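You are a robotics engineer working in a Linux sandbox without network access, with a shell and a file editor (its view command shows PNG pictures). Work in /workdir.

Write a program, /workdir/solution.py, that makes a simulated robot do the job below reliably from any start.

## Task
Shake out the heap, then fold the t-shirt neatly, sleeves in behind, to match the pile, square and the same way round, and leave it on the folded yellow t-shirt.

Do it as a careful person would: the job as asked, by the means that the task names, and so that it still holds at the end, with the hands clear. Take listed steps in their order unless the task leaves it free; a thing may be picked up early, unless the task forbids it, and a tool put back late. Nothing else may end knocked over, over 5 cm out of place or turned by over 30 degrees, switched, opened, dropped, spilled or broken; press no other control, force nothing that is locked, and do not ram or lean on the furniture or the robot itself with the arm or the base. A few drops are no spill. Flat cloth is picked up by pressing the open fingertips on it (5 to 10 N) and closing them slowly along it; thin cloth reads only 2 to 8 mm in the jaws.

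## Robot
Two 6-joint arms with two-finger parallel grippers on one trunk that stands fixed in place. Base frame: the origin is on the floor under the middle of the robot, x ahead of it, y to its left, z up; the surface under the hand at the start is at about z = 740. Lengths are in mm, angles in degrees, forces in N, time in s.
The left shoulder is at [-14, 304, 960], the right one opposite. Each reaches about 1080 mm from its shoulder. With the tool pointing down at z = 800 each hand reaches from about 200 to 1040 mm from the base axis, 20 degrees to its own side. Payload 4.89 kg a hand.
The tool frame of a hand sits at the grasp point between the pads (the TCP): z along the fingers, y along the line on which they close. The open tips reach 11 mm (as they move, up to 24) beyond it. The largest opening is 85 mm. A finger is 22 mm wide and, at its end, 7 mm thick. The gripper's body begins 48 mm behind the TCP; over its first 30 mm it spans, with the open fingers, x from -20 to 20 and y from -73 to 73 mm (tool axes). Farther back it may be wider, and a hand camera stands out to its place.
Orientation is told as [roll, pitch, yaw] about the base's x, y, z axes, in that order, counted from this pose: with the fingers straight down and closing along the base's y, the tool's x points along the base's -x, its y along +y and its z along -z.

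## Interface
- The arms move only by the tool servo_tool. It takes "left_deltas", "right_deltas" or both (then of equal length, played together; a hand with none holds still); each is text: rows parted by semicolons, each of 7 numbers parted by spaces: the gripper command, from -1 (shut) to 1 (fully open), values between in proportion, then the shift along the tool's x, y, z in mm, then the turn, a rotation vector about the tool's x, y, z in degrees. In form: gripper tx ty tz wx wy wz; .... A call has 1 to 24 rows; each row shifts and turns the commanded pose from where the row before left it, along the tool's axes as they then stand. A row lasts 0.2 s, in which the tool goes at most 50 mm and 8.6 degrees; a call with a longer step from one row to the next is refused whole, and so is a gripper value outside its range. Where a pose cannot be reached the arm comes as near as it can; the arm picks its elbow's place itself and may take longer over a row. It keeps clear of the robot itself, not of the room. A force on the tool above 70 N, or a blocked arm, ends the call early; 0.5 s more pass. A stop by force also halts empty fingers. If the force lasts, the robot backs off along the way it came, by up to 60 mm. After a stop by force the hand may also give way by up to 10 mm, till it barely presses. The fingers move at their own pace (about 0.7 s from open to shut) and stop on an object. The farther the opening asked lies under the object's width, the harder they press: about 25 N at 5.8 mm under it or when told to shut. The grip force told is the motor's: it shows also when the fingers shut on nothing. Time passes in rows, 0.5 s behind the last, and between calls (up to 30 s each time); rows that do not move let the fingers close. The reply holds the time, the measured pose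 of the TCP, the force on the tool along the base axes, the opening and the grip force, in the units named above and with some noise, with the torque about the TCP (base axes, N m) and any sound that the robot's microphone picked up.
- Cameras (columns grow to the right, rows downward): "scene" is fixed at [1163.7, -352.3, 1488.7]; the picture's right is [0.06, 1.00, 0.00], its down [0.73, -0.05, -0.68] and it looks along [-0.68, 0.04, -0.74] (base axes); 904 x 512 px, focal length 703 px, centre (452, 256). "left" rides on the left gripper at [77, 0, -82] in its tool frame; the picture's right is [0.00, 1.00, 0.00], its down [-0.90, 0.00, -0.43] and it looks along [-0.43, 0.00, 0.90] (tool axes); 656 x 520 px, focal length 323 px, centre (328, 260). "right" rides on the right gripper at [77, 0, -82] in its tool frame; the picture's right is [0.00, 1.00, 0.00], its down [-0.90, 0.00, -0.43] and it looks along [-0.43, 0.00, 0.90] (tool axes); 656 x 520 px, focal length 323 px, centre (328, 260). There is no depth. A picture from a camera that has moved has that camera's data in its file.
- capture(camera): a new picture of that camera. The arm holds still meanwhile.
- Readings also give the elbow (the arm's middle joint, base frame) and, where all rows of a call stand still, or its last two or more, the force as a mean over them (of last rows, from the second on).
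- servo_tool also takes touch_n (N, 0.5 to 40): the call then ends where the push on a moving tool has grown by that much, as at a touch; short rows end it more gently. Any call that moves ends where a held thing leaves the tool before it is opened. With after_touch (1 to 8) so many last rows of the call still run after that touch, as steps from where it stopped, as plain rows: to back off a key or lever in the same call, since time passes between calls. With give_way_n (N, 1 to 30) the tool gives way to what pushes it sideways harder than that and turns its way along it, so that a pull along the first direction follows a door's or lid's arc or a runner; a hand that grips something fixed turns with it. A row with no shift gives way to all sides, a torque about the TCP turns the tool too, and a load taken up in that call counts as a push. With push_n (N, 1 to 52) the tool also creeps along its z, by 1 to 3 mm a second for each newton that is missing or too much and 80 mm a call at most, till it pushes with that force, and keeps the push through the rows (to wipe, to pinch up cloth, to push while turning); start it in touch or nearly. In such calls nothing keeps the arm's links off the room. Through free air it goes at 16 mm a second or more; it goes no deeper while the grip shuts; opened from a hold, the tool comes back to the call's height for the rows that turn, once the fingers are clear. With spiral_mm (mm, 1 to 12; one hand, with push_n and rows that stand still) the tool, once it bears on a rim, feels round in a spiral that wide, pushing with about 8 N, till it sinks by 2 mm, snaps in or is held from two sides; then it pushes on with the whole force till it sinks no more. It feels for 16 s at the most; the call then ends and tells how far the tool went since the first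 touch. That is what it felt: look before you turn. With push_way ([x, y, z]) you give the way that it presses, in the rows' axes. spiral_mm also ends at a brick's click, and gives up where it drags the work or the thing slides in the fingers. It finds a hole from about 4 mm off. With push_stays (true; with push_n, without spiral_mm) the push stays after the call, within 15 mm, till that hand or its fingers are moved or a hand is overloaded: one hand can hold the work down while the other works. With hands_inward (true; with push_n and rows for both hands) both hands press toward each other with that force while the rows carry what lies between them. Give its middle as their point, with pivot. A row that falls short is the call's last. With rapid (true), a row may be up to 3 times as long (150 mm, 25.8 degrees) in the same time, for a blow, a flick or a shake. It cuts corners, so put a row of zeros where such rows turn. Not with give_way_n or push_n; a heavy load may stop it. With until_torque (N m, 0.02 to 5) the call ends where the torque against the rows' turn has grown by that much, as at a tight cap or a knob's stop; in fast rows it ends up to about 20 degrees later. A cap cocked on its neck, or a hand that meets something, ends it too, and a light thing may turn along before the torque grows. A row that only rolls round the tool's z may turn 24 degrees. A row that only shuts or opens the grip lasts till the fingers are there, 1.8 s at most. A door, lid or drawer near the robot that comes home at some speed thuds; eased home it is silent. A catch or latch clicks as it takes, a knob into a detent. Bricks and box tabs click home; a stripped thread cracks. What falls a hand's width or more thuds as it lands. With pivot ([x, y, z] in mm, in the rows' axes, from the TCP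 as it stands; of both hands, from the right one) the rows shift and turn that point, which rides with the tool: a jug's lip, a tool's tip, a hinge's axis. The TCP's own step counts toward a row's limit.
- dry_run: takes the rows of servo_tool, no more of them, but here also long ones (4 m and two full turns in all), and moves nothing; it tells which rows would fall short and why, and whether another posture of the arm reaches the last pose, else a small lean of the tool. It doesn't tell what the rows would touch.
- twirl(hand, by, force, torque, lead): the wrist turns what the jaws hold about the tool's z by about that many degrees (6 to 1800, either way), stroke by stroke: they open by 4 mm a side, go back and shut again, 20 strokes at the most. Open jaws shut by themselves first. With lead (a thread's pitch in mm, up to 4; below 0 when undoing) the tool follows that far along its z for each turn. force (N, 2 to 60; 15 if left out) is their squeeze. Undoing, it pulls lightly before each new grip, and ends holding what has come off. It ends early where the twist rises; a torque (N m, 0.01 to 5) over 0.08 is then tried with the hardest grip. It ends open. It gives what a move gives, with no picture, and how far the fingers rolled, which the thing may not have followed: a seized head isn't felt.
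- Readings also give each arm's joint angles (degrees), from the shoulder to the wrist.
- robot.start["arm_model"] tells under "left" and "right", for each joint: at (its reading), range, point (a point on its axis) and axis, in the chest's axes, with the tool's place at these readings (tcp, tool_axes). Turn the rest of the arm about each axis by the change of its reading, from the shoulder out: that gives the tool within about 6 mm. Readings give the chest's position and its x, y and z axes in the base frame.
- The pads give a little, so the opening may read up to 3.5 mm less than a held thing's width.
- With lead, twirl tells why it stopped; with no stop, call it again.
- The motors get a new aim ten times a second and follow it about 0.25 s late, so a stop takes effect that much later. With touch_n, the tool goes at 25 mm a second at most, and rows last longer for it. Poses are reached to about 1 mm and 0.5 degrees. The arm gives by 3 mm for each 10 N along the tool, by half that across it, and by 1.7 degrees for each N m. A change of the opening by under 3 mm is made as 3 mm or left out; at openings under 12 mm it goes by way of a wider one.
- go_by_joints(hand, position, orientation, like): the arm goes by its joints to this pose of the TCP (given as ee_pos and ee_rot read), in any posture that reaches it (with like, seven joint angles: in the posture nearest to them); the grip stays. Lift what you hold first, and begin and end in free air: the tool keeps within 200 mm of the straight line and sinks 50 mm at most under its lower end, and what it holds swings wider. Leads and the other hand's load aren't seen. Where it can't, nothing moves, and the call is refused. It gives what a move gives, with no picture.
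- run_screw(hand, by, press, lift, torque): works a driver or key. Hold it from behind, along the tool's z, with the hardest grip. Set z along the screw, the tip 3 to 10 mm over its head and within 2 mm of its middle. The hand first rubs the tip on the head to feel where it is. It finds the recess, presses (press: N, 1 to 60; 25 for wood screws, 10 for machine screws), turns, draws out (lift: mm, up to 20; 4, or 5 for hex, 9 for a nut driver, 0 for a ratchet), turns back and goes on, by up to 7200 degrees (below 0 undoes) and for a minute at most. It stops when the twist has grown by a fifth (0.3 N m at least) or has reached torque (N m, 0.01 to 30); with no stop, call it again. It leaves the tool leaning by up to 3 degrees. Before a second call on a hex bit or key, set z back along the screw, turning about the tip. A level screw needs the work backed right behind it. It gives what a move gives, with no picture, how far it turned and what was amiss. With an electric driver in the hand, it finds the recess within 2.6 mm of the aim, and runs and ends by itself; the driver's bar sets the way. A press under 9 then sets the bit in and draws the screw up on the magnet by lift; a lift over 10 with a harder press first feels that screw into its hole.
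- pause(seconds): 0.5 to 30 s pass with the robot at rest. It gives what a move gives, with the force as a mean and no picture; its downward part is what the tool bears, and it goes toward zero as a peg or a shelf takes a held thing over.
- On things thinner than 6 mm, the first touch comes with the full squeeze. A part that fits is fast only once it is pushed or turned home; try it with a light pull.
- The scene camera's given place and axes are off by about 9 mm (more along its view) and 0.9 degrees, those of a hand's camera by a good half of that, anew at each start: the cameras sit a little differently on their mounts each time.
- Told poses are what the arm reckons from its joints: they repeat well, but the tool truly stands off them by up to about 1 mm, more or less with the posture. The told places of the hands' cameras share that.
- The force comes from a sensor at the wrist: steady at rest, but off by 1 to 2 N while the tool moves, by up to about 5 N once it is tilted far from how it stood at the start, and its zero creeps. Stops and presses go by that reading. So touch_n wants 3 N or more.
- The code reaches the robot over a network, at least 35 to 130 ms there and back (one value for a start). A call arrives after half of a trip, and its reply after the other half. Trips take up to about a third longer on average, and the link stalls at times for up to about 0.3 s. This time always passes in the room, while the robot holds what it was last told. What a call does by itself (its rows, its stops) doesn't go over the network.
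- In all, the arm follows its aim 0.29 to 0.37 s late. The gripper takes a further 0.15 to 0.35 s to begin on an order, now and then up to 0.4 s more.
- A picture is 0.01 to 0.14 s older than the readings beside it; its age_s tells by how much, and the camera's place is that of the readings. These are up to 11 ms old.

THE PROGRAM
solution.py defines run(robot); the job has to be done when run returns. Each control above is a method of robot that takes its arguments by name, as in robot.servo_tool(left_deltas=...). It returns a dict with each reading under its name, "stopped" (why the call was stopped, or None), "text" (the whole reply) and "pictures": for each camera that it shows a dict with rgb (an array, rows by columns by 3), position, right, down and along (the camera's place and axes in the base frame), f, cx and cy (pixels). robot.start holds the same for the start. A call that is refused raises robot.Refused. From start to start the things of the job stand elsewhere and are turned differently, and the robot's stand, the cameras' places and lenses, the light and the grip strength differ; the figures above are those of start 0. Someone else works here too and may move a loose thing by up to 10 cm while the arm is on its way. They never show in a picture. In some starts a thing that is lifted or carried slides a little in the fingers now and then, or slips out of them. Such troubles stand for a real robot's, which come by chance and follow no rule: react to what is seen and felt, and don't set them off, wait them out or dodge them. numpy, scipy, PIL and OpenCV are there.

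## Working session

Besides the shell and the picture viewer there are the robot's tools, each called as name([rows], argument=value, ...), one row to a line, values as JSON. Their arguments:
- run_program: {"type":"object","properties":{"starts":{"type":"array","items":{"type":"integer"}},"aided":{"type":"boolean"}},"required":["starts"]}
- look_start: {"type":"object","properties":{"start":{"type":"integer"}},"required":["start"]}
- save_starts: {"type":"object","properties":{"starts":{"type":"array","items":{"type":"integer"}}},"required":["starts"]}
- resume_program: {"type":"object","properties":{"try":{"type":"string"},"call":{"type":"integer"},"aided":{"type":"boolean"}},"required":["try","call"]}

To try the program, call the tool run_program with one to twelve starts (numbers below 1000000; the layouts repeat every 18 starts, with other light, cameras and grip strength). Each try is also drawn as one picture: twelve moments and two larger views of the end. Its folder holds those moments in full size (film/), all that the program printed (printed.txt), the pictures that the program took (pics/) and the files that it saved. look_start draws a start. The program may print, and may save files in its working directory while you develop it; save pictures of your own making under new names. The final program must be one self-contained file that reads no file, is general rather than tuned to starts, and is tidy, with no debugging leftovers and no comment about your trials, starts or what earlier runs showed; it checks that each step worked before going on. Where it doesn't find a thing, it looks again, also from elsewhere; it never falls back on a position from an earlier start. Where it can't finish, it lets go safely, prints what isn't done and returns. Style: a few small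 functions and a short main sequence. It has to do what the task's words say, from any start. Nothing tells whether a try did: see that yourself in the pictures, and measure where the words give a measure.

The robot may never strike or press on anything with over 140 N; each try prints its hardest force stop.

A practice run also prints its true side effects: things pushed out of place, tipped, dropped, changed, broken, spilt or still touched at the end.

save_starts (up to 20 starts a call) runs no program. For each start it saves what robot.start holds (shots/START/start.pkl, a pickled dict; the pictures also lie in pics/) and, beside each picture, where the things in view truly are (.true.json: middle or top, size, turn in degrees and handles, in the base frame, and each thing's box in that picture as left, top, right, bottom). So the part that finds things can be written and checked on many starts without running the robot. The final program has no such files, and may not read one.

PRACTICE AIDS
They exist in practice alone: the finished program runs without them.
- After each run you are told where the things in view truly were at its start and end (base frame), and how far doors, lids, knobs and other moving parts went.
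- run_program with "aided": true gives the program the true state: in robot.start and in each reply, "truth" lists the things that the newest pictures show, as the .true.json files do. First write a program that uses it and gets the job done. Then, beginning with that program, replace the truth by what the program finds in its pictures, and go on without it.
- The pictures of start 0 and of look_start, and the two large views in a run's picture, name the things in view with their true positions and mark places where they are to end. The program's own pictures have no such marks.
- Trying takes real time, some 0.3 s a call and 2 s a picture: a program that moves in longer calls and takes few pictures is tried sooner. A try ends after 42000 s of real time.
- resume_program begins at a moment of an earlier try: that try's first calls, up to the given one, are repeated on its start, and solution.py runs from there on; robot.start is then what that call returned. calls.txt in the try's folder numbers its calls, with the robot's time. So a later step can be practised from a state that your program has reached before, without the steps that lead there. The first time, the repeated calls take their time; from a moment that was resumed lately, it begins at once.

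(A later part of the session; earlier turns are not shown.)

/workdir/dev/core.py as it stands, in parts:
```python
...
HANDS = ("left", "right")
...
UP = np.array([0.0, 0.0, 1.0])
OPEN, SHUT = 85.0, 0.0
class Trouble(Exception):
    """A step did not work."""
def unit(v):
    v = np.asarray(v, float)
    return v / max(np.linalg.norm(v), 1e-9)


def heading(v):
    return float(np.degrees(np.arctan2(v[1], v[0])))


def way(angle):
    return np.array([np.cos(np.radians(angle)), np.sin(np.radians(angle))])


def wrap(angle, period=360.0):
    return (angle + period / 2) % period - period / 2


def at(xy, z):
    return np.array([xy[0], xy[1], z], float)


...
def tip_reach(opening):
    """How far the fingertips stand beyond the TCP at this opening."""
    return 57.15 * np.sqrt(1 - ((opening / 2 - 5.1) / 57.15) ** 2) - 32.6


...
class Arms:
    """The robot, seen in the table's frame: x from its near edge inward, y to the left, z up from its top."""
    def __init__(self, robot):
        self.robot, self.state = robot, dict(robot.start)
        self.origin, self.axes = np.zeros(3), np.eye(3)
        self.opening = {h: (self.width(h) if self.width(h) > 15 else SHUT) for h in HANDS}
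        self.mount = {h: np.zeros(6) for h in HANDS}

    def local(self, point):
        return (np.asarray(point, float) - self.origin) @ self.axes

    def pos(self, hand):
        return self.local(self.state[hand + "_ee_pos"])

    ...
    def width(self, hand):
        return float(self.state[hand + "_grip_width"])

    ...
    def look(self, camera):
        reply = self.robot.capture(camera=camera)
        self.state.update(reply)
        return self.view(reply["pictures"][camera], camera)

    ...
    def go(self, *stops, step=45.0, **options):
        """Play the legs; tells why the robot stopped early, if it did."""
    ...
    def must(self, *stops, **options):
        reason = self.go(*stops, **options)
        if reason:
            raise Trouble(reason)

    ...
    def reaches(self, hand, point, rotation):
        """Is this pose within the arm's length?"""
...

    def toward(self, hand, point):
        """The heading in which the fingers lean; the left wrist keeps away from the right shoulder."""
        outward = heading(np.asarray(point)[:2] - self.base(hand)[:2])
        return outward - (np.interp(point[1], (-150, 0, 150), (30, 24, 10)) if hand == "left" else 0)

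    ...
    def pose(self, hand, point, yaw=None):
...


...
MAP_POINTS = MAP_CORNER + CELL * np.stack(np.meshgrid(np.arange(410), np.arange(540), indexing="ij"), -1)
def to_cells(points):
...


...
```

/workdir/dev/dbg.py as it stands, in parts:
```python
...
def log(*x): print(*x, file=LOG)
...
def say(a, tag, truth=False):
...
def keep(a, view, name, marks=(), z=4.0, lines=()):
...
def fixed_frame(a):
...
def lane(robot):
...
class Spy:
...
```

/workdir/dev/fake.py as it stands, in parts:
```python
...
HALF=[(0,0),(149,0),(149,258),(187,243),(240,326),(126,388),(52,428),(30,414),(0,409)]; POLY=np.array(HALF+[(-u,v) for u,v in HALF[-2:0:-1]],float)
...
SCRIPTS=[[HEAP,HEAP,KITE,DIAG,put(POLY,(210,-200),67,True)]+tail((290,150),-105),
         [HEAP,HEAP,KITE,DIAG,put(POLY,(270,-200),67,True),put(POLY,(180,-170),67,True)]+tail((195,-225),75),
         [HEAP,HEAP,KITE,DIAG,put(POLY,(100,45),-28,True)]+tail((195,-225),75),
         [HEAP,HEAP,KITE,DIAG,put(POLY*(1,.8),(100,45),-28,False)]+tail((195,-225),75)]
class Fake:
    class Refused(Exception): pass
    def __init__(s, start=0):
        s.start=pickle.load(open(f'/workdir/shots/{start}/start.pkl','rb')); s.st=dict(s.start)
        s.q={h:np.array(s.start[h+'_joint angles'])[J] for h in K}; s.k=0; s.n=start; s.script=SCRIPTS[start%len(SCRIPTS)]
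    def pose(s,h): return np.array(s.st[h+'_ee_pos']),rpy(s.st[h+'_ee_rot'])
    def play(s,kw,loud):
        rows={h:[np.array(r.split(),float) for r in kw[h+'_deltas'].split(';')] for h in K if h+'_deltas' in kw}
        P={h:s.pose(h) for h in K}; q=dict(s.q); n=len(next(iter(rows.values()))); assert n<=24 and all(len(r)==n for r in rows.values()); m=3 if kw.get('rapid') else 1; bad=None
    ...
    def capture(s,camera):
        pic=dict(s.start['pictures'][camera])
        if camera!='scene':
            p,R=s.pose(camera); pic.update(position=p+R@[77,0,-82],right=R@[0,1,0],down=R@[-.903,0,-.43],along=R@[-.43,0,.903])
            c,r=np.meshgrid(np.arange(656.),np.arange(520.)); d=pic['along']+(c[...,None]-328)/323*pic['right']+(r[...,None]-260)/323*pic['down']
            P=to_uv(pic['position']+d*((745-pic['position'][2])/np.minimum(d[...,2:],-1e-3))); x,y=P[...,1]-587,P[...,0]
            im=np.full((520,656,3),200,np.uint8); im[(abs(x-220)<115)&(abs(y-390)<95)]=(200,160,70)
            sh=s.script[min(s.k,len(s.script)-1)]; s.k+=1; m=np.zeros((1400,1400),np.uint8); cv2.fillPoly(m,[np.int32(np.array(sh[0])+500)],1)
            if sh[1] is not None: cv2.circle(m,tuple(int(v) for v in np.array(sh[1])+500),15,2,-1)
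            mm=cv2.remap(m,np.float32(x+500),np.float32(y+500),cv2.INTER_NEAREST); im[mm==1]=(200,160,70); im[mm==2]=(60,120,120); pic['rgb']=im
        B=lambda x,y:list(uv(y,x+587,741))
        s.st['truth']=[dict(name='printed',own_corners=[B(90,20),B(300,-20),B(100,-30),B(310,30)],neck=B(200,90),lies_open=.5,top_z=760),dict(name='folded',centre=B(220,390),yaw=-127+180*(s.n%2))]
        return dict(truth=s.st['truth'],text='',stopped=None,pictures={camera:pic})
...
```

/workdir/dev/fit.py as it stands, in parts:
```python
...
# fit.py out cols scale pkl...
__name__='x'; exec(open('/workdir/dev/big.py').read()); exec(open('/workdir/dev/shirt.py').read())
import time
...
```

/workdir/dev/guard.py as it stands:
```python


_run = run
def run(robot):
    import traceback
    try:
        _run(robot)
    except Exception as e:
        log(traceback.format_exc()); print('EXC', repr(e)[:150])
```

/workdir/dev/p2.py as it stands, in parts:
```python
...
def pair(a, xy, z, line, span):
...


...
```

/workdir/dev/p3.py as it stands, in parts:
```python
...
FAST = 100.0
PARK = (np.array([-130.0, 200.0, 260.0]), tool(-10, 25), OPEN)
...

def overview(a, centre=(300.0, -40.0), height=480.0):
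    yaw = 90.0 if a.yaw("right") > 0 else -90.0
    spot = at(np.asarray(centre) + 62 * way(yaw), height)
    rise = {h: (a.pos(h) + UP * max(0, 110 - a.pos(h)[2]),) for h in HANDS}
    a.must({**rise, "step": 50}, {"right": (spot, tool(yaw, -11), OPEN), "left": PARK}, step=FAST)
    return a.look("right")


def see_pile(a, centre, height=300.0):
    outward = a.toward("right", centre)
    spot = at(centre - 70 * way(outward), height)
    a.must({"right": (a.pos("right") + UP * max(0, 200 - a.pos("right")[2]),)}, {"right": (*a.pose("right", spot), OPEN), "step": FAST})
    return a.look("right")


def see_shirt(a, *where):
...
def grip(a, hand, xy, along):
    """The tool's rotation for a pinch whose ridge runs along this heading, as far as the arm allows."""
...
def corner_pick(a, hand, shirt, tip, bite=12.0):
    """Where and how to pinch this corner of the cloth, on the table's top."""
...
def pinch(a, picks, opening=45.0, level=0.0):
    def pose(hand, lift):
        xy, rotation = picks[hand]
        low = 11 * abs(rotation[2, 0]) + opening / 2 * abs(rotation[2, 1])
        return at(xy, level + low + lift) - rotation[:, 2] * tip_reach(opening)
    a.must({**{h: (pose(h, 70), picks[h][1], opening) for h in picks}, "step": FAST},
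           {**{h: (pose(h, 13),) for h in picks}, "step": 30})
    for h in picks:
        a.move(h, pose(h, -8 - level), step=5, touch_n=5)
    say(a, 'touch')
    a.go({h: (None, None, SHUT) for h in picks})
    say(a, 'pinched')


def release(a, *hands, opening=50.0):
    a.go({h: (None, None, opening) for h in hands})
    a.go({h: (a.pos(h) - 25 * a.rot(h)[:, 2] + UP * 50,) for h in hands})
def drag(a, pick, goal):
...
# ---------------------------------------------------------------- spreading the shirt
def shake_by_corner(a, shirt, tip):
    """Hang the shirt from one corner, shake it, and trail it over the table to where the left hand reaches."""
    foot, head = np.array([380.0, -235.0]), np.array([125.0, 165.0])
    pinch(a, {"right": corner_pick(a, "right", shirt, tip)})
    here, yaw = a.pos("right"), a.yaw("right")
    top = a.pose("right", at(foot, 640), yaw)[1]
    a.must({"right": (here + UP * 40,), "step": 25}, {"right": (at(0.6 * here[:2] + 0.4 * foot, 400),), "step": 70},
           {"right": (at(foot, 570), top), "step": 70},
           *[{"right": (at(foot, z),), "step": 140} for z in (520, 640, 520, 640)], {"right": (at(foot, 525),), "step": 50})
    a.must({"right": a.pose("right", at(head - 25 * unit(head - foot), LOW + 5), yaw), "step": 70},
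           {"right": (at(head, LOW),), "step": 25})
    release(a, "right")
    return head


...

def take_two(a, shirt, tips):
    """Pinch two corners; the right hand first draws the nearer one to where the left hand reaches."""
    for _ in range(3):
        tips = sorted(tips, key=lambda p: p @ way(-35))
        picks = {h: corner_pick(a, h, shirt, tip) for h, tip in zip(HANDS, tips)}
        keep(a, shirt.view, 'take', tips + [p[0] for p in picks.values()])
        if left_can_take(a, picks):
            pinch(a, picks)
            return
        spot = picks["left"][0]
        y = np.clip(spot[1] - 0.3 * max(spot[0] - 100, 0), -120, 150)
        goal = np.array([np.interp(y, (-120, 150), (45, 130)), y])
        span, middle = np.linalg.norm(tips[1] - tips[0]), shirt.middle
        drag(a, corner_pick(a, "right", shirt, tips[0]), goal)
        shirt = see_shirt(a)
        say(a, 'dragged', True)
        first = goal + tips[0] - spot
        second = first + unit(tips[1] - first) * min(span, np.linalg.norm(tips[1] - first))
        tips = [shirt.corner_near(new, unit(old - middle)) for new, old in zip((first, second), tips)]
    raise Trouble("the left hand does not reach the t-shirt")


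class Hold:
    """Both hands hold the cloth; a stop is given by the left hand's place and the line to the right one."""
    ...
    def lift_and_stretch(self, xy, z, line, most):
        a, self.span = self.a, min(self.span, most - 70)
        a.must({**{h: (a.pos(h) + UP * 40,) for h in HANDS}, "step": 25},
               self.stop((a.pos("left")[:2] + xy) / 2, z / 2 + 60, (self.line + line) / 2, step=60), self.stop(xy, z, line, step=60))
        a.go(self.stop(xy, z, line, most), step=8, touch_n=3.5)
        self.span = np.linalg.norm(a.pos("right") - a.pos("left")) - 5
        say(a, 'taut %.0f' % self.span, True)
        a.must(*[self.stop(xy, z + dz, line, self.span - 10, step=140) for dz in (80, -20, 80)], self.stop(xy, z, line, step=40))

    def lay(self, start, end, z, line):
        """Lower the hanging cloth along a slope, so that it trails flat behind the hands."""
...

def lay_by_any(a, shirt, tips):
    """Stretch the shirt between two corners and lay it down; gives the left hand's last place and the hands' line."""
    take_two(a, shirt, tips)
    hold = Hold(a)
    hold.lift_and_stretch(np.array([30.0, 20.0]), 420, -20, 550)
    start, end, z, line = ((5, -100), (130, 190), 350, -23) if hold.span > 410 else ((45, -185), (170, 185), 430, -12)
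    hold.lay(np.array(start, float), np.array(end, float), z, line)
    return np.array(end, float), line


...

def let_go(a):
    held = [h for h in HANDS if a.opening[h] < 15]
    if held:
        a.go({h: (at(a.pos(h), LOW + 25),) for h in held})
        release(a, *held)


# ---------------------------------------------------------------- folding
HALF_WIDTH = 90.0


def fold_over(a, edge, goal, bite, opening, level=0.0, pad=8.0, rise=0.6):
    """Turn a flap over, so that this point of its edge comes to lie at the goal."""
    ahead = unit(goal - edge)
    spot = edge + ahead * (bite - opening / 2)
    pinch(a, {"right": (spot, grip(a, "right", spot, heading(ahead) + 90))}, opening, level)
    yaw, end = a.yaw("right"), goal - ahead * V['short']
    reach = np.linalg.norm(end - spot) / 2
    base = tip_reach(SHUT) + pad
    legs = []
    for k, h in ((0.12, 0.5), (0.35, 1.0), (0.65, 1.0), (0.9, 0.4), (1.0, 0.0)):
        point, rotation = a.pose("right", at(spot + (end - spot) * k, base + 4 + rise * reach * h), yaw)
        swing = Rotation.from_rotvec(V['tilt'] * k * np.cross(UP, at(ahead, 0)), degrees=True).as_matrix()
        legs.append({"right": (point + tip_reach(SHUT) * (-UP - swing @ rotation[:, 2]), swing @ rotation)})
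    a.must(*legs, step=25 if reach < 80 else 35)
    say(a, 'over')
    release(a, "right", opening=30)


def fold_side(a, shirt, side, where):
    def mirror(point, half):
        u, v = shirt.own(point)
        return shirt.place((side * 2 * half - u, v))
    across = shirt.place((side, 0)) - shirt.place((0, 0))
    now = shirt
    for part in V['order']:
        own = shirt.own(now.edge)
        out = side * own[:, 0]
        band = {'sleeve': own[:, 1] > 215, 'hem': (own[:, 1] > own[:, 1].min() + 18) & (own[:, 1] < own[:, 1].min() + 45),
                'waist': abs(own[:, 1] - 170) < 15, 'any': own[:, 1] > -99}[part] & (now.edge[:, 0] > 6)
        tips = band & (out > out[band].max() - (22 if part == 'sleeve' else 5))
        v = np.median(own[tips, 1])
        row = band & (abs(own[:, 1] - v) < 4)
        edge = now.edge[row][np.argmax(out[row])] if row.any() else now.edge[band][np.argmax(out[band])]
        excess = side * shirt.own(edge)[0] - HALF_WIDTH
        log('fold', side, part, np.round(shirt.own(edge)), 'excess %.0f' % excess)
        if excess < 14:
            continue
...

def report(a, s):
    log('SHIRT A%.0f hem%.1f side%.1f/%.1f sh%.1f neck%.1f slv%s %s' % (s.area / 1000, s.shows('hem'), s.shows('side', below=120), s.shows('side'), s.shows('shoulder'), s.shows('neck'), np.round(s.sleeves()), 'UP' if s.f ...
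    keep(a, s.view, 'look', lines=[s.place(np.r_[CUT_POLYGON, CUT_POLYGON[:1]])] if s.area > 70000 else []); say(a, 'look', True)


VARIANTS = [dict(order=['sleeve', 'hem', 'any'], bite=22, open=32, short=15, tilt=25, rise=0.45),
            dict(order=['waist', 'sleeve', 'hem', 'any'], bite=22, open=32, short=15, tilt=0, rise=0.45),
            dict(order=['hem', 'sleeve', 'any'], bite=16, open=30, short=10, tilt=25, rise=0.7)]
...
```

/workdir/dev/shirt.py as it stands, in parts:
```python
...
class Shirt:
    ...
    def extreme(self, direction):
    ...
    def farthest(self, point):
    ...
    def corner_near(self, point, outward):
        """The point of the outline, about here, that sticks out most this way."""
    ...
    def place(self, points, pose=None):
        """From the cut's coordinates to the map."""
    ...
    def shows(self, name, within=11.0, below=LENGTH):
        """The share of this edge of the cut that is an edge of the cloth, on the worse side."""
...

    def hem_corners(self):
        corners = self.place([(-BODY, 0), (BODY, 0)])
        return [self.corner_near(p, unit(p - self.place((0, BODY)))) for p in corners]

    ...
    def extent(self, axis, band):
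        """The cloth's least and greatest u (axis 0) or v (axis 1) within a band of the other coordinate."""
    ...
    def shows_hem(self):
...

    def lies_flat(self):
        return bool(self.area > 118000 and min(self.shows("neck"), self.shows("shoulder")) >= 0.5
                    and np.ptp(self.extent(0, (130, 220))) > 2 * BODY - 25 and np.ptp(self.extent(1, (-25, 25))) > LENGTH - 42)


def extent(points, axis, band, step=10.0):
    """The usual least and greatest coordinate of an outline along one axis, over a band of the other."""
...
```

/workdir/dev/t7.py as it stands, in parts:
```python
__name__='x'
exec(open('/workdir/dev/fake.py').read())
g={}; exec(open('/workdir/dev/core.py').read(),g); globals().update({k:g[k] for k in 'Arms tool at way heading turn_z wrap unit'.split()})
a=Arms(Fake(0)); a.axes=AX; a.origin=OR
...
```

View /workdir/dev/m0.png

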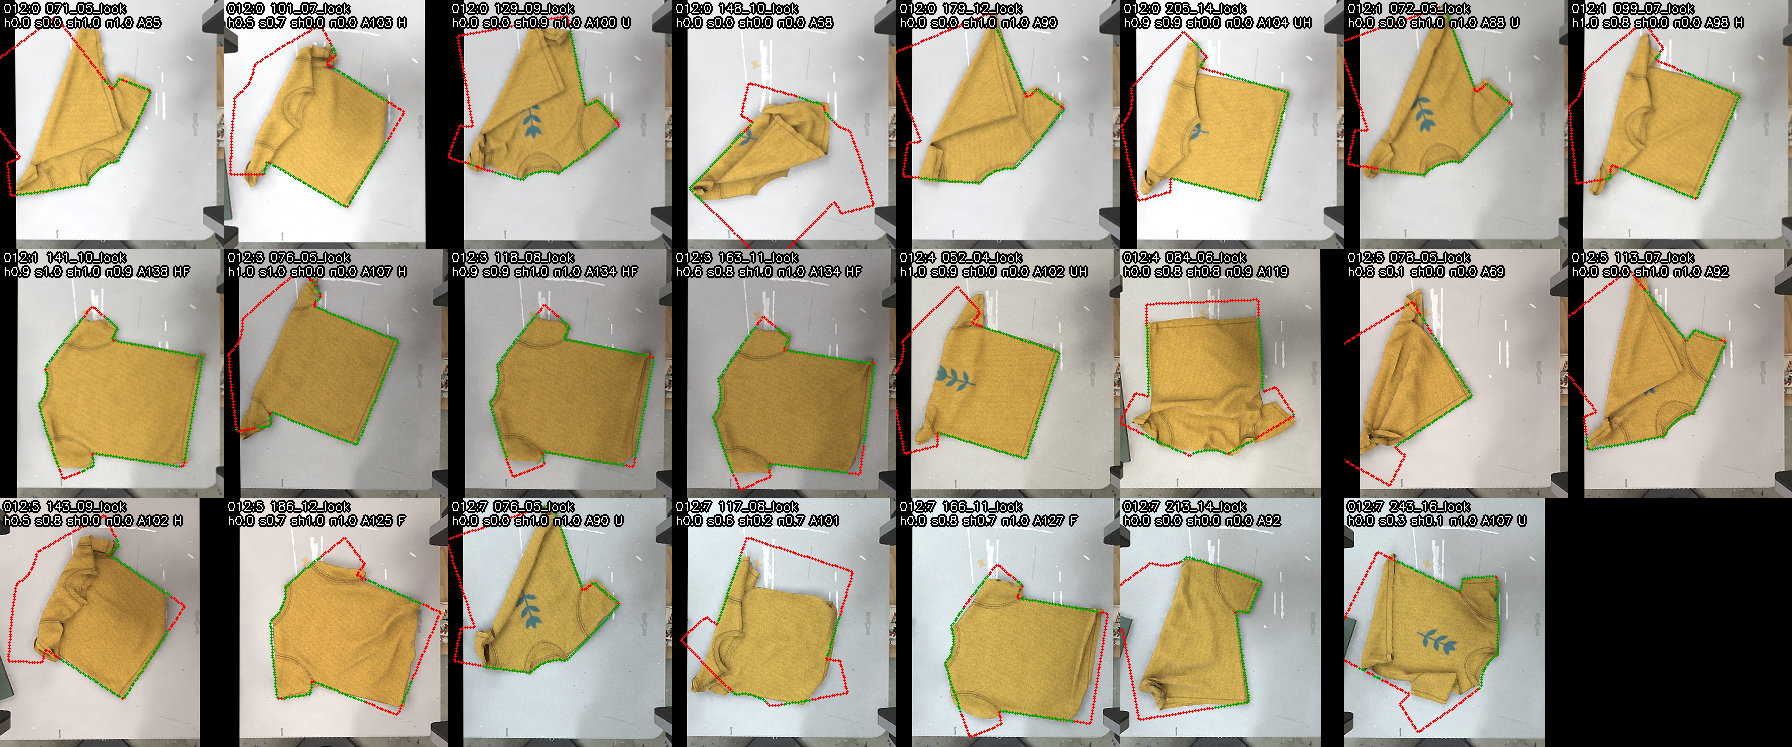

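```bash
cd /workdir; python3 - <<'E'
s=open('dev/core.py').read()
s=s.replace('''        return outward - (np.interp(point[1], (-150, 0, 150), (30, 24, 10)) if hand == "left" else 0)''','''        return outward - (np.interp(point[1], (-150, 0, 150), (30, 24, 0)) if hand == "left" and self.wide else 0)''')
s=s.replace('''        self.mount = {h''','''        self.wide = True
        self.mount = {h''')
open('dev/core.py','w').write(s)
s=open('dev/shirt.py').read()
s=s.replace('''    def lies_flat(self):''','''    def shows_neck(self):
        return bool(self.area > 75000 and min(self.shows("neck"), self.shows("shoulder")) >= 0.6)

    def sleeve_tips(self):
        return [self.corner_near(self.place((side * 225, 320)), self.place((side, 0)) - self.place((0, 0))) for side in (-1, 1)]

    def lies_flat(self):''')
open('dev/shirt.py','w').write(s)
s=open('dev/p3.py').read()
s=s.replace('''    say(a, 'pinched')
''','''    say(a, 'pinched')
    if min(a.width(h) for h in picks) < 1.0:
        release(a, *picks)
        raise Missed("the fingers closed on nothing")
''')
s=s.replace('''def overview(a,''','''class Missed(Trouble):
    """A pinch came up empty; the cloth lies much as it did."""


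def overview(a,''',1)
s=s.replace("def take_two(a, shirt, tips):","def take_two(a, shirt, tips, bite):").replace("picks = {h: corner_pick(a, h, shirt, tip) for","picks = {h: corner_pick(a, h, shirt, tip, bite) for")
s=s.replace('''drag(a, corner_pick(a, "right", shirt, tips[0]), goal)''','''drag(a, corner_pick(a, "right", shirt, tips[0], bite), goal)''')
s=s.replace("self.span = np.linalg.norm(a.pos(\"right\") - a.pos(\"left\")) - 5","self.span = np.linalg.norm(a.pos(\"right\") - a.pos(\"left\")) - 8")
s=s.replace('''        a.go(self.stop(xy, z, line, most), step=8, touch_n=3.5)
''','''        a.go(self.stop(xy, z, line, most), step=8, touch_n=3.0)
        if min(map(a.width, HANDS)) < 0.6:
            raise Trouble("the cloth slipped out of a hand")
''').replace("min(self.span, most - 70)","min(self.span, most - 50)")
a=s.index("def lay_by_any"); b=s.index("def let_go")
s=s[:a]+'''def lay_by_any(a, shirt, tips, bite):
    """Stretch the shirt between two corners and lay it down; gives the left hand's last place and the hands' line."""
    take_two(a, shirt, tips, bite)
    hold = Hold(a)
    hold.lift_and_stretch(np.array([20.0, 40.0]), 430, -25, 545)
    start, end, z, line = (((-25, -80), (115, 200), 355, -30) if hold.span > 465 else
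                           ((-25, -135), (125, 200), 410, -26) if hold.span > 390 else ((45, -185), (170, 185), 430, -12))
    hold.lay(np.array(start, float), np.array(end, float), z, line)
    return np.array(end, float), line


def lay_by_hem(a, shirt, bite):
    """Hang the shirt from its hem and lay it on its front."""
    take_two(a, shirt, shirt.hem_corners(), bite)
    hold = Hold(a)
    top_faces_left = way(hold.line + 90) @ shirt.up > 0
    if top_faces_left == shirt.front_up:
        rest, start, end = (40, -40), (40, -190), (150, 190)
    else:
        rest, start, end = (100, 130), (135, 200), (25, -180)
    hold.lift_and_stretch(np.array(rest, float), 460, -16, 318)
    hold.lay(np.array(start, float), np.array(end, float), 425, -16)
    return np.array(end, float), -16


def spread(a, rounds=12):
    shirt = see_shirt(a)
    anchor, line, tries, bite = None, None, 0, 13.0
    for _ in range(rounds):
        report(a, shirt)
        if shirt.lies_flat() and not shirt.front_up:
            return shirt
        if a.state['clock'] > DEADLINE: break
        try:
            if anchor is None:
                anchor, line, tries = shake_by_corner(a, shirt, shirt.farthest(shirt.middle), bite), None, 0
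            elif shirt.shows_hem():
                anchor, line = lay_by_hem(a, shirt, bite + 8)
            elif shirt.shows_neck():
                anchor, line = lay_by_any(a, shirt, shirt.sleeve_tips(), bite)
            elif line is None:
                tail = shirt.farthest(anchor)
                head = shirt.corner_near(anchor, unit(anchor - tail))
                log('kite', np.linalg.norm(tail - head))
                if np.linalg.norm(tail - head) > 420 or tries:
                    anchor, line = lay_by_any(a, shirt, [head, tail], bite)
                    tries = 0
                else:
                    anchor, tries = shake_by_corner(a, shirt, tail, bite), 1
            else:
                apex = shirt.extreme(way(line + 90) * np.sign((shirt.middle - anchor) @ way(line + 90)))
                if tries < 2:
                    anchor, line = lay_by_any(a, shirt, [shirt.corner_near(anchor, unit(anchor - shirt.middle)), apex], bite)
                    tries += 1
                else:
                    anchor, line, tries = shake_by_corner(a, shirt, apex, bite), None, 0
            bite = 13.0
        except Missed:
            log('MISSED')
            bite += 6.0
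        except Trouble as trouble:
            log('TROUBLE', trouble)
            let_go(a)
            anchor = None
        shirt = see_shirt(a)
    raise Trouble("the t-shirt did not come to lie flat")


'''+s[b:]
s=s.replace("def shake_by_corner(a, shirt, tip):","def shake_by_corner(a, shirt, tip, bite):").replace('''pinch(a, {"right": corner_pick(a, "right", shirt, tip)})''','''pinch(a, {"right": corner_pick(a, "right", shirt, tip, bite)})''')
a=s.index("# ---------------------------------------------------------------- folding"); b=s.index("def report")
fold='''# ---------------------------------------------------------------- folding
HALF_WIDTH, FOLDED_LENGTH = 91.0, 222.0


def fold_over(a, edge, goal, bite, opening):
    """Turn a flap over, so that this point of its edge comes to lie at the goal."""
    ahead = unit(goal - edge)
    spot = edge + ahead * (bite - opening / 2)
    if spot[0] < 10:
        spot, bite = spot + ahead * (10 - spot[0]), bite + 10 - spot[0]
    pinch(a, {"right": (spot, grip(a, "right", spot, heading(ahead) + 90))}, opening)
    yaw, end = a.yaw("right"), goal - ahead * (bite + V['short'])
    reach, legs = np.linalg.norm(end - spot) / 2, []
    for k, h in ((0.12, 0.5), (0.35, 1.0), (0.65, 1.0), (0.9, 0.4), (1.0, 0.0)):
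        tips, rotation = a.pose("right", at(spot + (end - spot) * k, 17 + 0.55 * reach * h), yaw)
        rotation = Rotation.from_rotvec(V['tilt'] * k * np.cross(UP, at(ahead, 0)), degrees=True).as_matrix() @ rotation
        legs.append({"right": (tips - tip_reach(SHUT) * rotation[:, 2], rotation)})
    a.must(*legs, step=25 if reach < 80 else 35)
    say(a, 'over')
    a.go({"right": (None, None, 22.0)})
    a.go({"right": (a.pos("right") + at(ahead * V['wipe'], 0),), "step": 15}, {"right": (a.pos("right") + at(ahead * (V['wipe'] + 25), 60),)})


def flap_edge(flat, now, side, part):
    """The point of the outline at which to take a sleeve or a hem corner, in the cut's coordinates."""
    own = flat.own(now.edge)
    out, low = side * own[:, 0], own[side * own[:, 0] > 70, 1].min()
    band = {"sleeve": own[:, 1] > 215, "hem": (own[:, 1] > low + 16) & (own[:, 1] < low + 45), "any": out > 0}[part]
    v = np.median(own[band & (out > out[band].max() - (25 if part == "sleeve" else 5)), 1])
    return np.array([side * out[abs(own[:, 1] - v) < 4].max(), v])


def fold_side(a, flat, now, side):
    for part in V['order']:
        for bite in (28, 36):
            u, v = flap_edge(flat, now, side, part)
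            half = np.interp(v, (30, 200), (HALF_WIDTH - 10, HALF_WIDTH))
            log('fold', side, part, np.round([u, v]), 'excess %.0f' % (side * u - half))
            if side * u - half < 22:
                break
            edge, goal = flat.place((u, v)), flat.place((2 * side * half - u, v + (V['dv'] if part == "sleeve" else 0)))
            keep(a, now.view, part, [edge, goal], lines=guides(flat))
            try:
                fold_over(a, edge, goal, bite, bite + 10)
                break
            except Missed:
                log('MISSED')
            finally:
                now = see_shirt(a, flat.place((0, 214)), 380)
                say(a, 'folded', True)
    return now


def guides(flat):
    return [flat.place([(s * HALF_WIDTH, -20), (s * HALF_WIDTH, 450)]) for s in (-1, 1)]


def tips_at(a, hand, xy, z, yaw=None):
    """The pose with the shut fingertips at this place."""
    rotation = a.pose(hand, at(xy, z + 20), yaw)[1]
    return at(xy, z + 11 * abs(rotation[2, 0])) - tip_reach(SHUT) * rotation[:, 2], rotation


def fold_in_half(a, flat, now, end):
    """Both hands take the corners of one end (1: the collar's, -1: the hem's) and lay it on the other."""
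    for _ in range(3):
        own = flat.own(now.edge)
        corners = [own[np.argmax(side * own[:, 0] + end * own[:, 1])] for side in (-1, 1)]
        spots = [c + (-side * 18, -end * 12) for c, side in zip(corners, (-1, 1))]
        crease = own[:, 1].max() - FOLDED_LENGTH
        goals = [(u, 2 * crease - v + end * 30) for u, v in spots]
        spots, goals = zip(*sorted(zip(flat.place(spots), flat.place(goals)), key=lambda pair: pair[0][0]))
        keep(a, now.view, 'strip', spots + goals, lines=guides(flat))
        worst = min((spots[0], goals[0]), key=lambda p: p[1])
        short = next(d for d in range(0, 300, 5) if a.reaches("left", *a.pose("left", at(worst - (d, 0), 18))))
        log('short of reach', short)
        if short == 0:
            break
        side = np.sign(flat.own(worst)[0])
        v = np.clip(flat.own(worst)[1], own[:, 1].min() + 30, 380)
        spot = flat.place((extent(own, 0, (v - 5, v + 5))[int(side > 0)] - side * 14, v))
        pull = unit(flat.place((side, 0)) - flat.place((0, 0)))
        pinch(a, {"right": (spot, grip(a, "right", spot, heading(pull) + 90))}, 40)
        a.must({"right": tips_at(a, "right", spot + pull * (short + 22), 8, a.yaw("right"))}, step=15)
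        release(a, "right", opening=30)
        before, now = now, see_shirt(a, flat.place((0, 214)), 380)
        flat.follow(before, now)
    picks = {h: (s, grip(a, h, s, heading(flat.up) + 90)) for h, s in zip(HANDS, spots)}
    pinch(a, picks, 40)
    yaw = {h: a.yaw(h) for h in HANDS}
    a.must(*[{h: tips_at(a, h, s + (g - s) * k, 24 + V['rise'] * z, yaw[h] if h == "right" else None) for h, s, g in zip(HANDS, spots, goals)}
             for k, z in ((0.03, 0.12), (0.15, 0.5), (0.4, 1.0), (0.6, 1.0), (0.85, 0.45), (0.97, 0.08), (1.0, 0.0))], step=35)
    say(a, 'over')
    release(a, *HANDS, opening=30)
    return see_shirt(a, flat.place((0, 214 - end * 100)), 300)


def fold(a, shirt, end):
    flat = now = see_shirt(a, shirt.place((0, 214)), 380)
    a.wide = False
    near = 1 if flat.place((1, 0))[0] < flat.place((0, 0))[0] else -1
    for side in (near, -near):
        now = fold_side(a, flat, now, side)
    now = fold_in_half(a, flat, now, end)
    say(a, 'halved', True)
    return now, -end * flat.up


def put_on_pile(a, packet, collar, pile):
    centre, way_of_pile, top = pile
    axes = np.array([(collar[1], -collar[0]), collar])
    own = (packet.edge - packet.middle) @ axes.T
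    sides = extent(own, 0, (-70, 50))
    ends = np.array([extent(own, 1, sides.mean() + np.array([-50, 50]))[0], own[:, 1].max()])
    middle = np.array([sides.mean(), ends.mean()])
    side = -np.sign(axes[0, 0])
    edge = lambda v: extent(own, 0, (v - 5, v + 5))[int(side > 0)]
    spots = [np.array([edge(ends[0] + 30) - side * 17, ends[0] + 14]), np.array([edge(ends[1] - 48) - side * 12, ends[1] - 48])]
    places = [packet.middle + s @ axes for s in spots]
    log('packet', np.ptp(sides), np.ptp(ends), 'side', side, 'front up', packet.front_up)
    keep(a, packet.view, 'packet', places, z=12)
    line = heading(collar)
    pinch(a, {"left": (places[0], grip(a, "left", places[0], line + 90)), "right": (places[1], a.pose("right", at(places[1], 20), line)[1])}, 45, 8)
    flip = 1 if packet.front_up else -1
    target = np.array([(way_of_pile[1] * flip, -way_of_pile[0] * flip), way_of_pile])
    goals = [centre + (s - middle - (side * inset, 0)) @ target for s, inset in zip(spots, (3, 12))]
    ahead, depth, span = side * target[0], np.ptp(sides) - 18, np.linalg.norm(spots[1] - spots[0])
    skew = heading(places[1] - places[0]) - line

    def stop(middle, z, line, **more):
        return {h: tips_at(a, h, middle + s * span / 2 * way(line + skew), z, line if h == "right" else None) for h, s in zip(HANDS, (-1, 1))} | more
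    here, last = np.mean(places, axis=0), heading(way_of_pile)
    back = -side * axes[0]
    high = top + depth + 25
    first = np.mean(goals, axis=0) - ahead * (depth + 8)
    a.must(stop(here, 30, line, step=12), stop(here + back * 15, depth + 15, line, step=30), stop(here + back * 15, high, line))
    a.look("scene"); say(a, 'hanging', True)
    turn = (120.0, 120.0)
    a.must(stop((here + turn) / 2, high, (line + last) / 2), stop(np.array(turn), high, last), stop(first, high, last), {"rows": 2}, step=35)
    a.look("scene"); say(a, 'above', True)
    legs = [{h: tips_at(a, h, g - ahead * back_by, top + z, last if h == "right" else None) for h, g in zip(HANDS, goals)} | {"step": step}
            for back_by, z, step in ((depth + 8, depth + 4, 15), (18, 26, 30), (0, 16, 10))]
    a.must(*legs)
    say(a, 'put')
    release(a, *HANDS, opening=40)
    view = see_pile(a, centre); keep(a, view, 'done', z=top + 10); say(a, 'done', True)


'''
s=s[:a]+fold+s[b:]
a=s.index("VARIANTS = ")
s=s[:a]+'''VARIANTS = [dict(order=['sleeve', 'hem', 'any'], dv=25, short=8, tilt=40, wipe=0, rise=140),
            dict(order=['hem', 'sleeve', 'any'], dv=0, short=8, tilt=40, wipe=30, rise=140),
            dict(order=['sleeve', 'hem', 'any'], dv=0, short=8, tilt=15, wipe=30, rise=70)]


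def run(robot):
    global V, DEADLINE
    a = Arms(Spy(robot)); fixed_frame(a)
    resumed = a.state['clock'] > 5
    L = 0 if resumed else lane(robot); V = VARIANTS[L % 3]; log('lane', L, V)
    DEADLINE = a.state['clock'] + 200
    keep(a, overview(a, (270, 120), 520), 'survey')
    keep(a, see_pile(a, np.array([220.0, 390.0]), 330), 'pile')
    t = [t for t in a.state['truth'] if t['name'].startswith('folded')][0]
    collar = way(wrap(t['yaw'] + 45 + 90, 180)); pile = a.local(t['centre'])[:2], collar, 51.0
    if not resumed:
        a.must({"right": a.pose("right", at((120, 200), 260), 70.0)}, step=FAST); keep(a, a.look("right"), 'pile')
    own = (MAP_POINTS - pile[0]) @ np.array([collar, (-collar[1], collar[0])]).T
    a.free = ~((abs(own[..., 0]) < 165) & (abs(own[..., 1]) < 112)) & (MAP_POINTS[..., 1] < pile[0][1] - 60) & (MAP_POINTS[..., 0] < 700)
    log('pile', pile)
    shirt = spread(a)
    end = 1 if L % 2 else -1
    log('config', 'P' if shirt.up[1] > 0 else 'Q', 'moving end', end)
    packet, down = fold(a, shirt, end)
    put_on_pile(a, packet, shirt.up * -end, pile)
'''
s=s.replace('''    a.must({"right": (a.pos("right") + UP * max(0, 200 - a.pos("right")[2]),)}, {"right": (*a.pose("right", spot), OPEN), "step": FAST})''','''    a.must({"right": (a.pos("right") + UP * max(0, 200 - a.pos("right")[2]),)}, {"right": (*a.pose("right", spot), OPEN), "left": PARK, "step": FAST})''')
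open('dev/p3.py','w').write(s)
s=open('dev/shirt.py').read()
s=s.replace('''    def hem_corners(self):''','''    def follow(self, before, after):
        """Move the cut along with the cloth, which has slid from one look to the next."""
        own = self.own(before.edge[::3])

        def gaps(pose):
            return ndimage.map_coordinates(after.depth, to_cells(self.place(own, pose)).T, order=1, mode="nearest")
        self.pose = least_squares(gaps, self.pose + (*(after.middle - before.middle), 0), loss="soft_l1", f_scale=3.0).x
        self.up = way(self.pose[2] + 90)

    def hem_corners(self):''')
open('dev/shirt.py','w').write(s)
s=open('dev/p3.py').read()
s=s.replace("    return now, -end * flat.up\n","    return now, -end * flat.up\n").replace('''    packet, down = fold(a, shirt, end)
    put_on_pile(a, packet, shirt.up * -end, pile)''','''    put_on_pile(a, *fold(a, shirt, end), pile)''')
open('dev/p3.py','w').write(s)
# fake: paint by what the program is doing
s=open('dev/fake.py').read()
a=s.index("HALF=["); b=s.index("class Fake:")
s=s[:a]+'''HALF=[(0,0),(155,0),(159,256),(195,245),(205,340),(132,386),(52,425),(30,415),(0,411)]; POLY=np.array(HALF+[(-u,v) for u,v in HALF[-2:0:-1]],float)
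def put(P,c,ang,up=False):
    R=Rot.from_euler('z',ang-90,degrees=True).as_matrix()[:2,:2]; return (np.array(P)-(0,0))@R.T+c,((np.mean(P,0)@R.T+c) if up else None)
HEAP=([(110,-50),(290,-60),(300,110),(200,130),(100,100)],None); KITE=([(115,180),(160,0),(390,-235),(330,0)],None)
DIAG=([(100,200),(200,-140),(300,-150),(560,-50)],None); TEE=[(155,0),(159,256),(240,300),(-240,300),(-159,256),(-155,0)]
STRIP=[(-82,0),(82,0),(92,200),(92,404),(52,425),(0,411),(-52,425),(-92,404),(-92,200)]; PACK=[(-92,203),(92,203),(92,404),(52,425),(0,411),(-52,425),(-92,404)]
def picture(s):
    import inspect; names=[f.function for f in inspect.stack()]; Q=s.n//2%2; end=1 if s.n%2 else -1
    c,ang=((300,160),-106) if Q else ((175,-235),74)
    if 'fold_in_half' in names:
        fr=[f for f in inspect.stack() if f.function=='fold_in_half'][0].frame.f_locals
        if 'picks' in fr: fl=fr['flat']; return fl.place(np.array(PACK) if end<0 else np.array(PACK)*(1,-1)+(0,406)),(fl.place((0,110)) if end>0 else None)
        s.slid=getattr(s,'slid',0)+fr['short']+12; d=np.degrees(s.slid/380.)
        return put(STRIP,c,ang-d) if Q else put(STRIP,np.array(c)+s.slid*np.array([-.96,.28]),ang-d)
    if 'fold_side' in names: s.f=getattr(s,'f',0)+1; return put(STRIP if s.f>=4 else POLY,c,ang)
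    if 'spread' not in names: return put(POLY,c,ang) if 'fold' in names else HEAP
    s.k+=1; return ([HEAP,KITE,DIAG,put(TEE,(200,-165),60,bool(Q))]+[put(POLY,c,ang)]*9)[s.k-1]
'''+s[b:]
s=s.replace("; s.script=SCRIPTS[start%len(SCRIPTS)]","").replace("sh=s.script[min(s.k,len(s.script)-1)]; s.k+=1;","sh=picture(s);")
s=s.replace("dict(name='folded',centre=B(220,390),yaw=-127+180*(s.n%2))","dict(name='folded',centre=B(*PILES[s.n//4][:2]),yaw=PILES[s.n//4][2]-135)").replace("class Fake:","PILES=[(220,390,8),(250,410,-24),(170,365,20),(250,400,20)]\nclass Fake:")
open('dev/fake.py','w').write(s)
E
dev/b.sh dev/core.py dev/shirt.py dev/keys_out.py dev/dbg.py dev/p3.py dev/guard.py
for i in 0 1 2 3 4 5 6 7; do echo "== $i"; python3 dev/fake.py $i | head -7; grep -E "TROUBLE|DRY|Error|line [0-9]|done|config|short|packet|dragged" /tmp/fk/log.txt | cut -c1-120; done
```

```text
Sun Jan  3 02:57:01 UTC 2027
== 0
  !! CLEAR 18 L[-25. -80. 355.] R[ 440. -348.  355.]
  !! CLEAR 18 L[-25. -80. 355.] R[ 440. -349.  355.]
  !! CLEAR 22 L[  25. -180.   35.] R[ 323. -265.   35.]
  !! CLEAR 22 L[  25. -180.   35.] R[ 323. -265.   35.]
  !! CLEAR 15 L[  21. -173.   69.] R[ 323. -265.   72.]
  !! CLEAR 16 L[  17. -165.  110.] R[ 323. -265.  110.]
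  !! CLEAR 14 L[ -2. -74. 136.] R[ 187. -158.  164.]
lane 0 {'order': ['sleeve', 'hem', 'any'], 'dv': 25, 'short': 8, 'tilt': 40, 'wipe': 0, 'rise': 140}
config P moving end -1
short of reach 60
short of reach 0
packet 184.66945096951628 222.3006367350239 side -1.0 front up False
done           #124 t=177.2 wall=4 | l [-130.  200.  260.] F[0. 0. 0.] w85.0 | r [179. 333. 300.] F[0. 0. 0.] w85.0
== 1
  !! CLEAR 18 L[-25. -80. 355.] R[ 440. -349.  355.]
  !! CLEAR 18 L[-25. -80. 355.] R[ 440. -348.  355.]
  !! CLEAR 22 L[  25. -180.   35.] R[ 323. -265.   35.]
  !! CLEAR 22 L[  25. -180.   35.] R[ 323. -265.   35.]
  !! CLEAR 15 L[  21. -173.   69.] R[ 323. -265.   73.]
  !! CLEAR 16 L[  17. -165.  110.] R[ 323. -265.  110.]
  !! REACH right [ 179. -184.   66.] [-49.  32. 153. 225.  97. -81.] err 0
lane 1 {'order': ['hem', 'sleeve', 'any'], 'dv': 0, 'short': 8, 'tilt': 40, 'wipe': 30, 'rise': 140}
config P moving end 1
short of reach 45
short of reach 0
packet 185.0720827366932 222.6468761383889 side 1.0 front up True
done           #125 t=179.6 wall=5 | l [-130.  200.  260.] F[0. 0. 0.] w85.0 | r [179. 333. 300.] F[0. 0. 0.] w85.0
== 2
  !! CLEAR 18 L[-25. -80. 355.] R[ 440. -349.  355.]
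  !! CLEAR 18 L[-25. -80. 355.] R[ 440. -348.  355.]
  !! CLEAR 19 L[ 40. -40. 540.] R[ 328. -123.  540.]
  !! REACH left [219. 184.  64.] [ 41.  94.   6. 150.  68. -17.] err 0
  !! REACH left [219. 184.  31.] [ 41.  99.   2. 148.  68. -17.] err 73
  !! REACH left [219. 184.  14.] [ 41. 102.   2. 148.  68. -17.] err 9
  !! CLEAR 11 L[  63. -112.   55.] R[ 189. -180.   54.]
lane 2 {'order': ['sleeve', 'hem', 'any'], 'dv': 0, 'short': 8, 'tilt': 15, 'wipe': 30, 'rise': 70}
config Q moving end -1
short of reach 70
short of reach 0
packet 184.6057925704394 221.0705745857191 side 1.0 front up False
done           #124 t=178.0 wall=5 | l [-130.  200.  260.] F[0. 0. 0.] w85.0 | r [179. 333. 300.] F[0. 0. 0.] w85.0
== 3
  !! CLEAR 18 L[-25. -80. 355.] R[ 440. -349.  355.]
  !! CLEAR 18 L[-25. -80. 355.] R[ 440. -348.  355.]
  !! CLEAR 19 L[ 40. -40. 540.] R[ 328. -123.  540.]
  !! CLEAR 22 L[ -2. -61. 136.] R[ 197. -162.  164.]
  !! CLEAR -17 L[  40. -148.   33.] R[ 182. -221.   36.]
  !! CLEAR -9 L[  40. -148.   16.] R[ 182. -221.   31.]
  !! CLEAR -8 L[  40. -148.   16.] R[ 182. -221.   15.]
lane 3 {'order': ['sleeve', 'hem', 'any'], 'dv': 25, 'short': 8, 'tilt': 40, 'wipe': 0, 'rise': 140}
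config Q moving end 1
short of reach 65
short of reach 0
packet 184.97816770309004 221.85619486979277 side -1.0 front up True
done           #124 t=179.8 wall=4 | l [-130.  200.  260.] F[0. 0. 0.] w85.0 | r [179. 333. 300.] F[0. 0. 0.] w85.0
== 4
  !! CLEAR 18 L[-25. -80. 355.] R[ 440. -349.  355.]
  !! CLEAR 18 L[-25. -80. 355.] R[ 440. -349.  355.]
  !! CLEAR 22 L[  25. -180.   35.] R[ 323. -265.   35.]
  !! CLEAR 22 L[  25. -180.   35.] R[ 323. -265.   35.]
  !! CLEAR 15 L[  21. -173.   69.] R[ 323. -265.   73.]
  !! CLEAR 16 L[  17. -165.  110.] R[ 323. -265.  110.]
  !! REACH right [ 179. -184.   66.] [-49.  32. 153. 225.  97. -81.] err 0
lane 4 {'order': ['hem', 'sleeve', 'any'], 'dv': 0, 'short': 8, 'tilt': 40, 'wipe': 30, 'rise': 140}
config P moving end -1
short of reach 60
short of reach 0
packet 184.6745985085639 222.28185515062262 side -1.0 front up False
done           #125 t=179.6 wall=5 | l [-130.  200.  260.] F[0. 0. 0.] w85.0 | r [208. 354. 300.] F[0. 0. 0.] w85.0
== 5
  !! CLEAR 18 L[-25. -80. 355.] R[ 440. -349.  355.]
  !! CLEAR 18 L[-25. -80. 355.] R[ 440. -349.  355.]
  !! CLEAR 22 L[  25. -180.   35.] R[ 323. -265.   35.]
  !! CLEAR 22 L[  25. -180.   35.] R[ 323. -265.   35.]
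  !! CLEAR 15 L[  21. -173.   69.] R[ 323. -265.   72.]
  !! CLEAR 16 L[  17. -165.  110.] R[ 323. -265.  110.]
  !! CLEAR 10 L[  70. -114.   68.] R[ 215. -182.   67.]
lane 5 {'order': ['sleeve', 'hem', 'any'], 'dv': 0, 'short': 8, 'tilt': 15, 'wipe': 30, 'rise': 70}
config P moving end 1
short of reach 45
short of reach 0
packet 185.07038143737952 222.64441405271924 side 1.0 front up True
done           #125 t=178.6 wall=4 | l [-130.  200.  260.] F[0. 0. 0.] w85.0 | r [208. 354. 300.] F[0. 0. 0.] w85.0
== 6
  !! CLEAR 18 L[-25. -80. 355.] R[ 440. -348.  355.]
  !! CLEAR 18 L[-25. -80. 355.] R[ 440. -349.  355.]
  !! CLEAR 19 L[ 40. -40. 540.] R[ 328. -123.  540.]
  !! REACH left [220. 184.  64.] [ 41.  94.   4. 149.  68. -17.] err 0
  !! REACH left [220. 184.  31.] [ 41.  99.   2. 149.  68. -17.] err 85
  !! REACH left [220. 184.  14.] [ 41. 100.   2. 150.  68. -17.] err 122
  !! CLEAR 22 L[ 75. -98.  87.] R[ 203. -163.   85.]
lane 6 {'order': ['sleeve', 'hem', 'any'], 'dv': 25, 'short': 8, 'tilt': 40, 'wipe': 0, 'rise': 140}
config Q moving end -1
short of reach 65
short of reach 0
packet 184.65763867474544 221.67353942200367 side 1.0 front up False
done           #124 t=179.6 wall=4 | l [-130.  200.  260.] F[0. 0. 0.] w85.0 | r [208. 354. 300.] F[0. 0. 0.] w85.0
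== 7
  !! CLEAR 18 L[-25. -80. 355.] R[ 440. -348.  355.]
  !! CLEAR 18 L[-25. -80. 355.] R[ 440. -348.  355.]
  !! CLEAR 19 L[ 40. -40. 540.] R[ 328. -123.  540.]
  !! CLEAR 22 L[  1. -63. 136.] R[ 201. -162.  164.]
  !! CLEAR -17 L[  44. -150.   33.] R[ 187. -221.   36.]
  !! CLEAR -8 L[  44. -150.   16.] R[ 187. -221.   31.]
  !! CLEAR -7 L[  44. -150.   16.] R[ 187. -221.   15.]
lane 7 {'order': ['hem', 'sleeve', 'any'], 'dv': 0, 'short': 8, 'tilt': 40, 'wipe': 30, 'rise': 140}
config Q moving end 1
short of reach 60
short of reach 0
packet 184.99382672286148 221.70080487874867 side -1.0 front up True
done           #124 t=179.2 wall=4 | l [-130.  200.  260.] F[0. 0. 0.] w85.0 | r [208. 354. 300.] F[0. 0. 0.] w85.0
```

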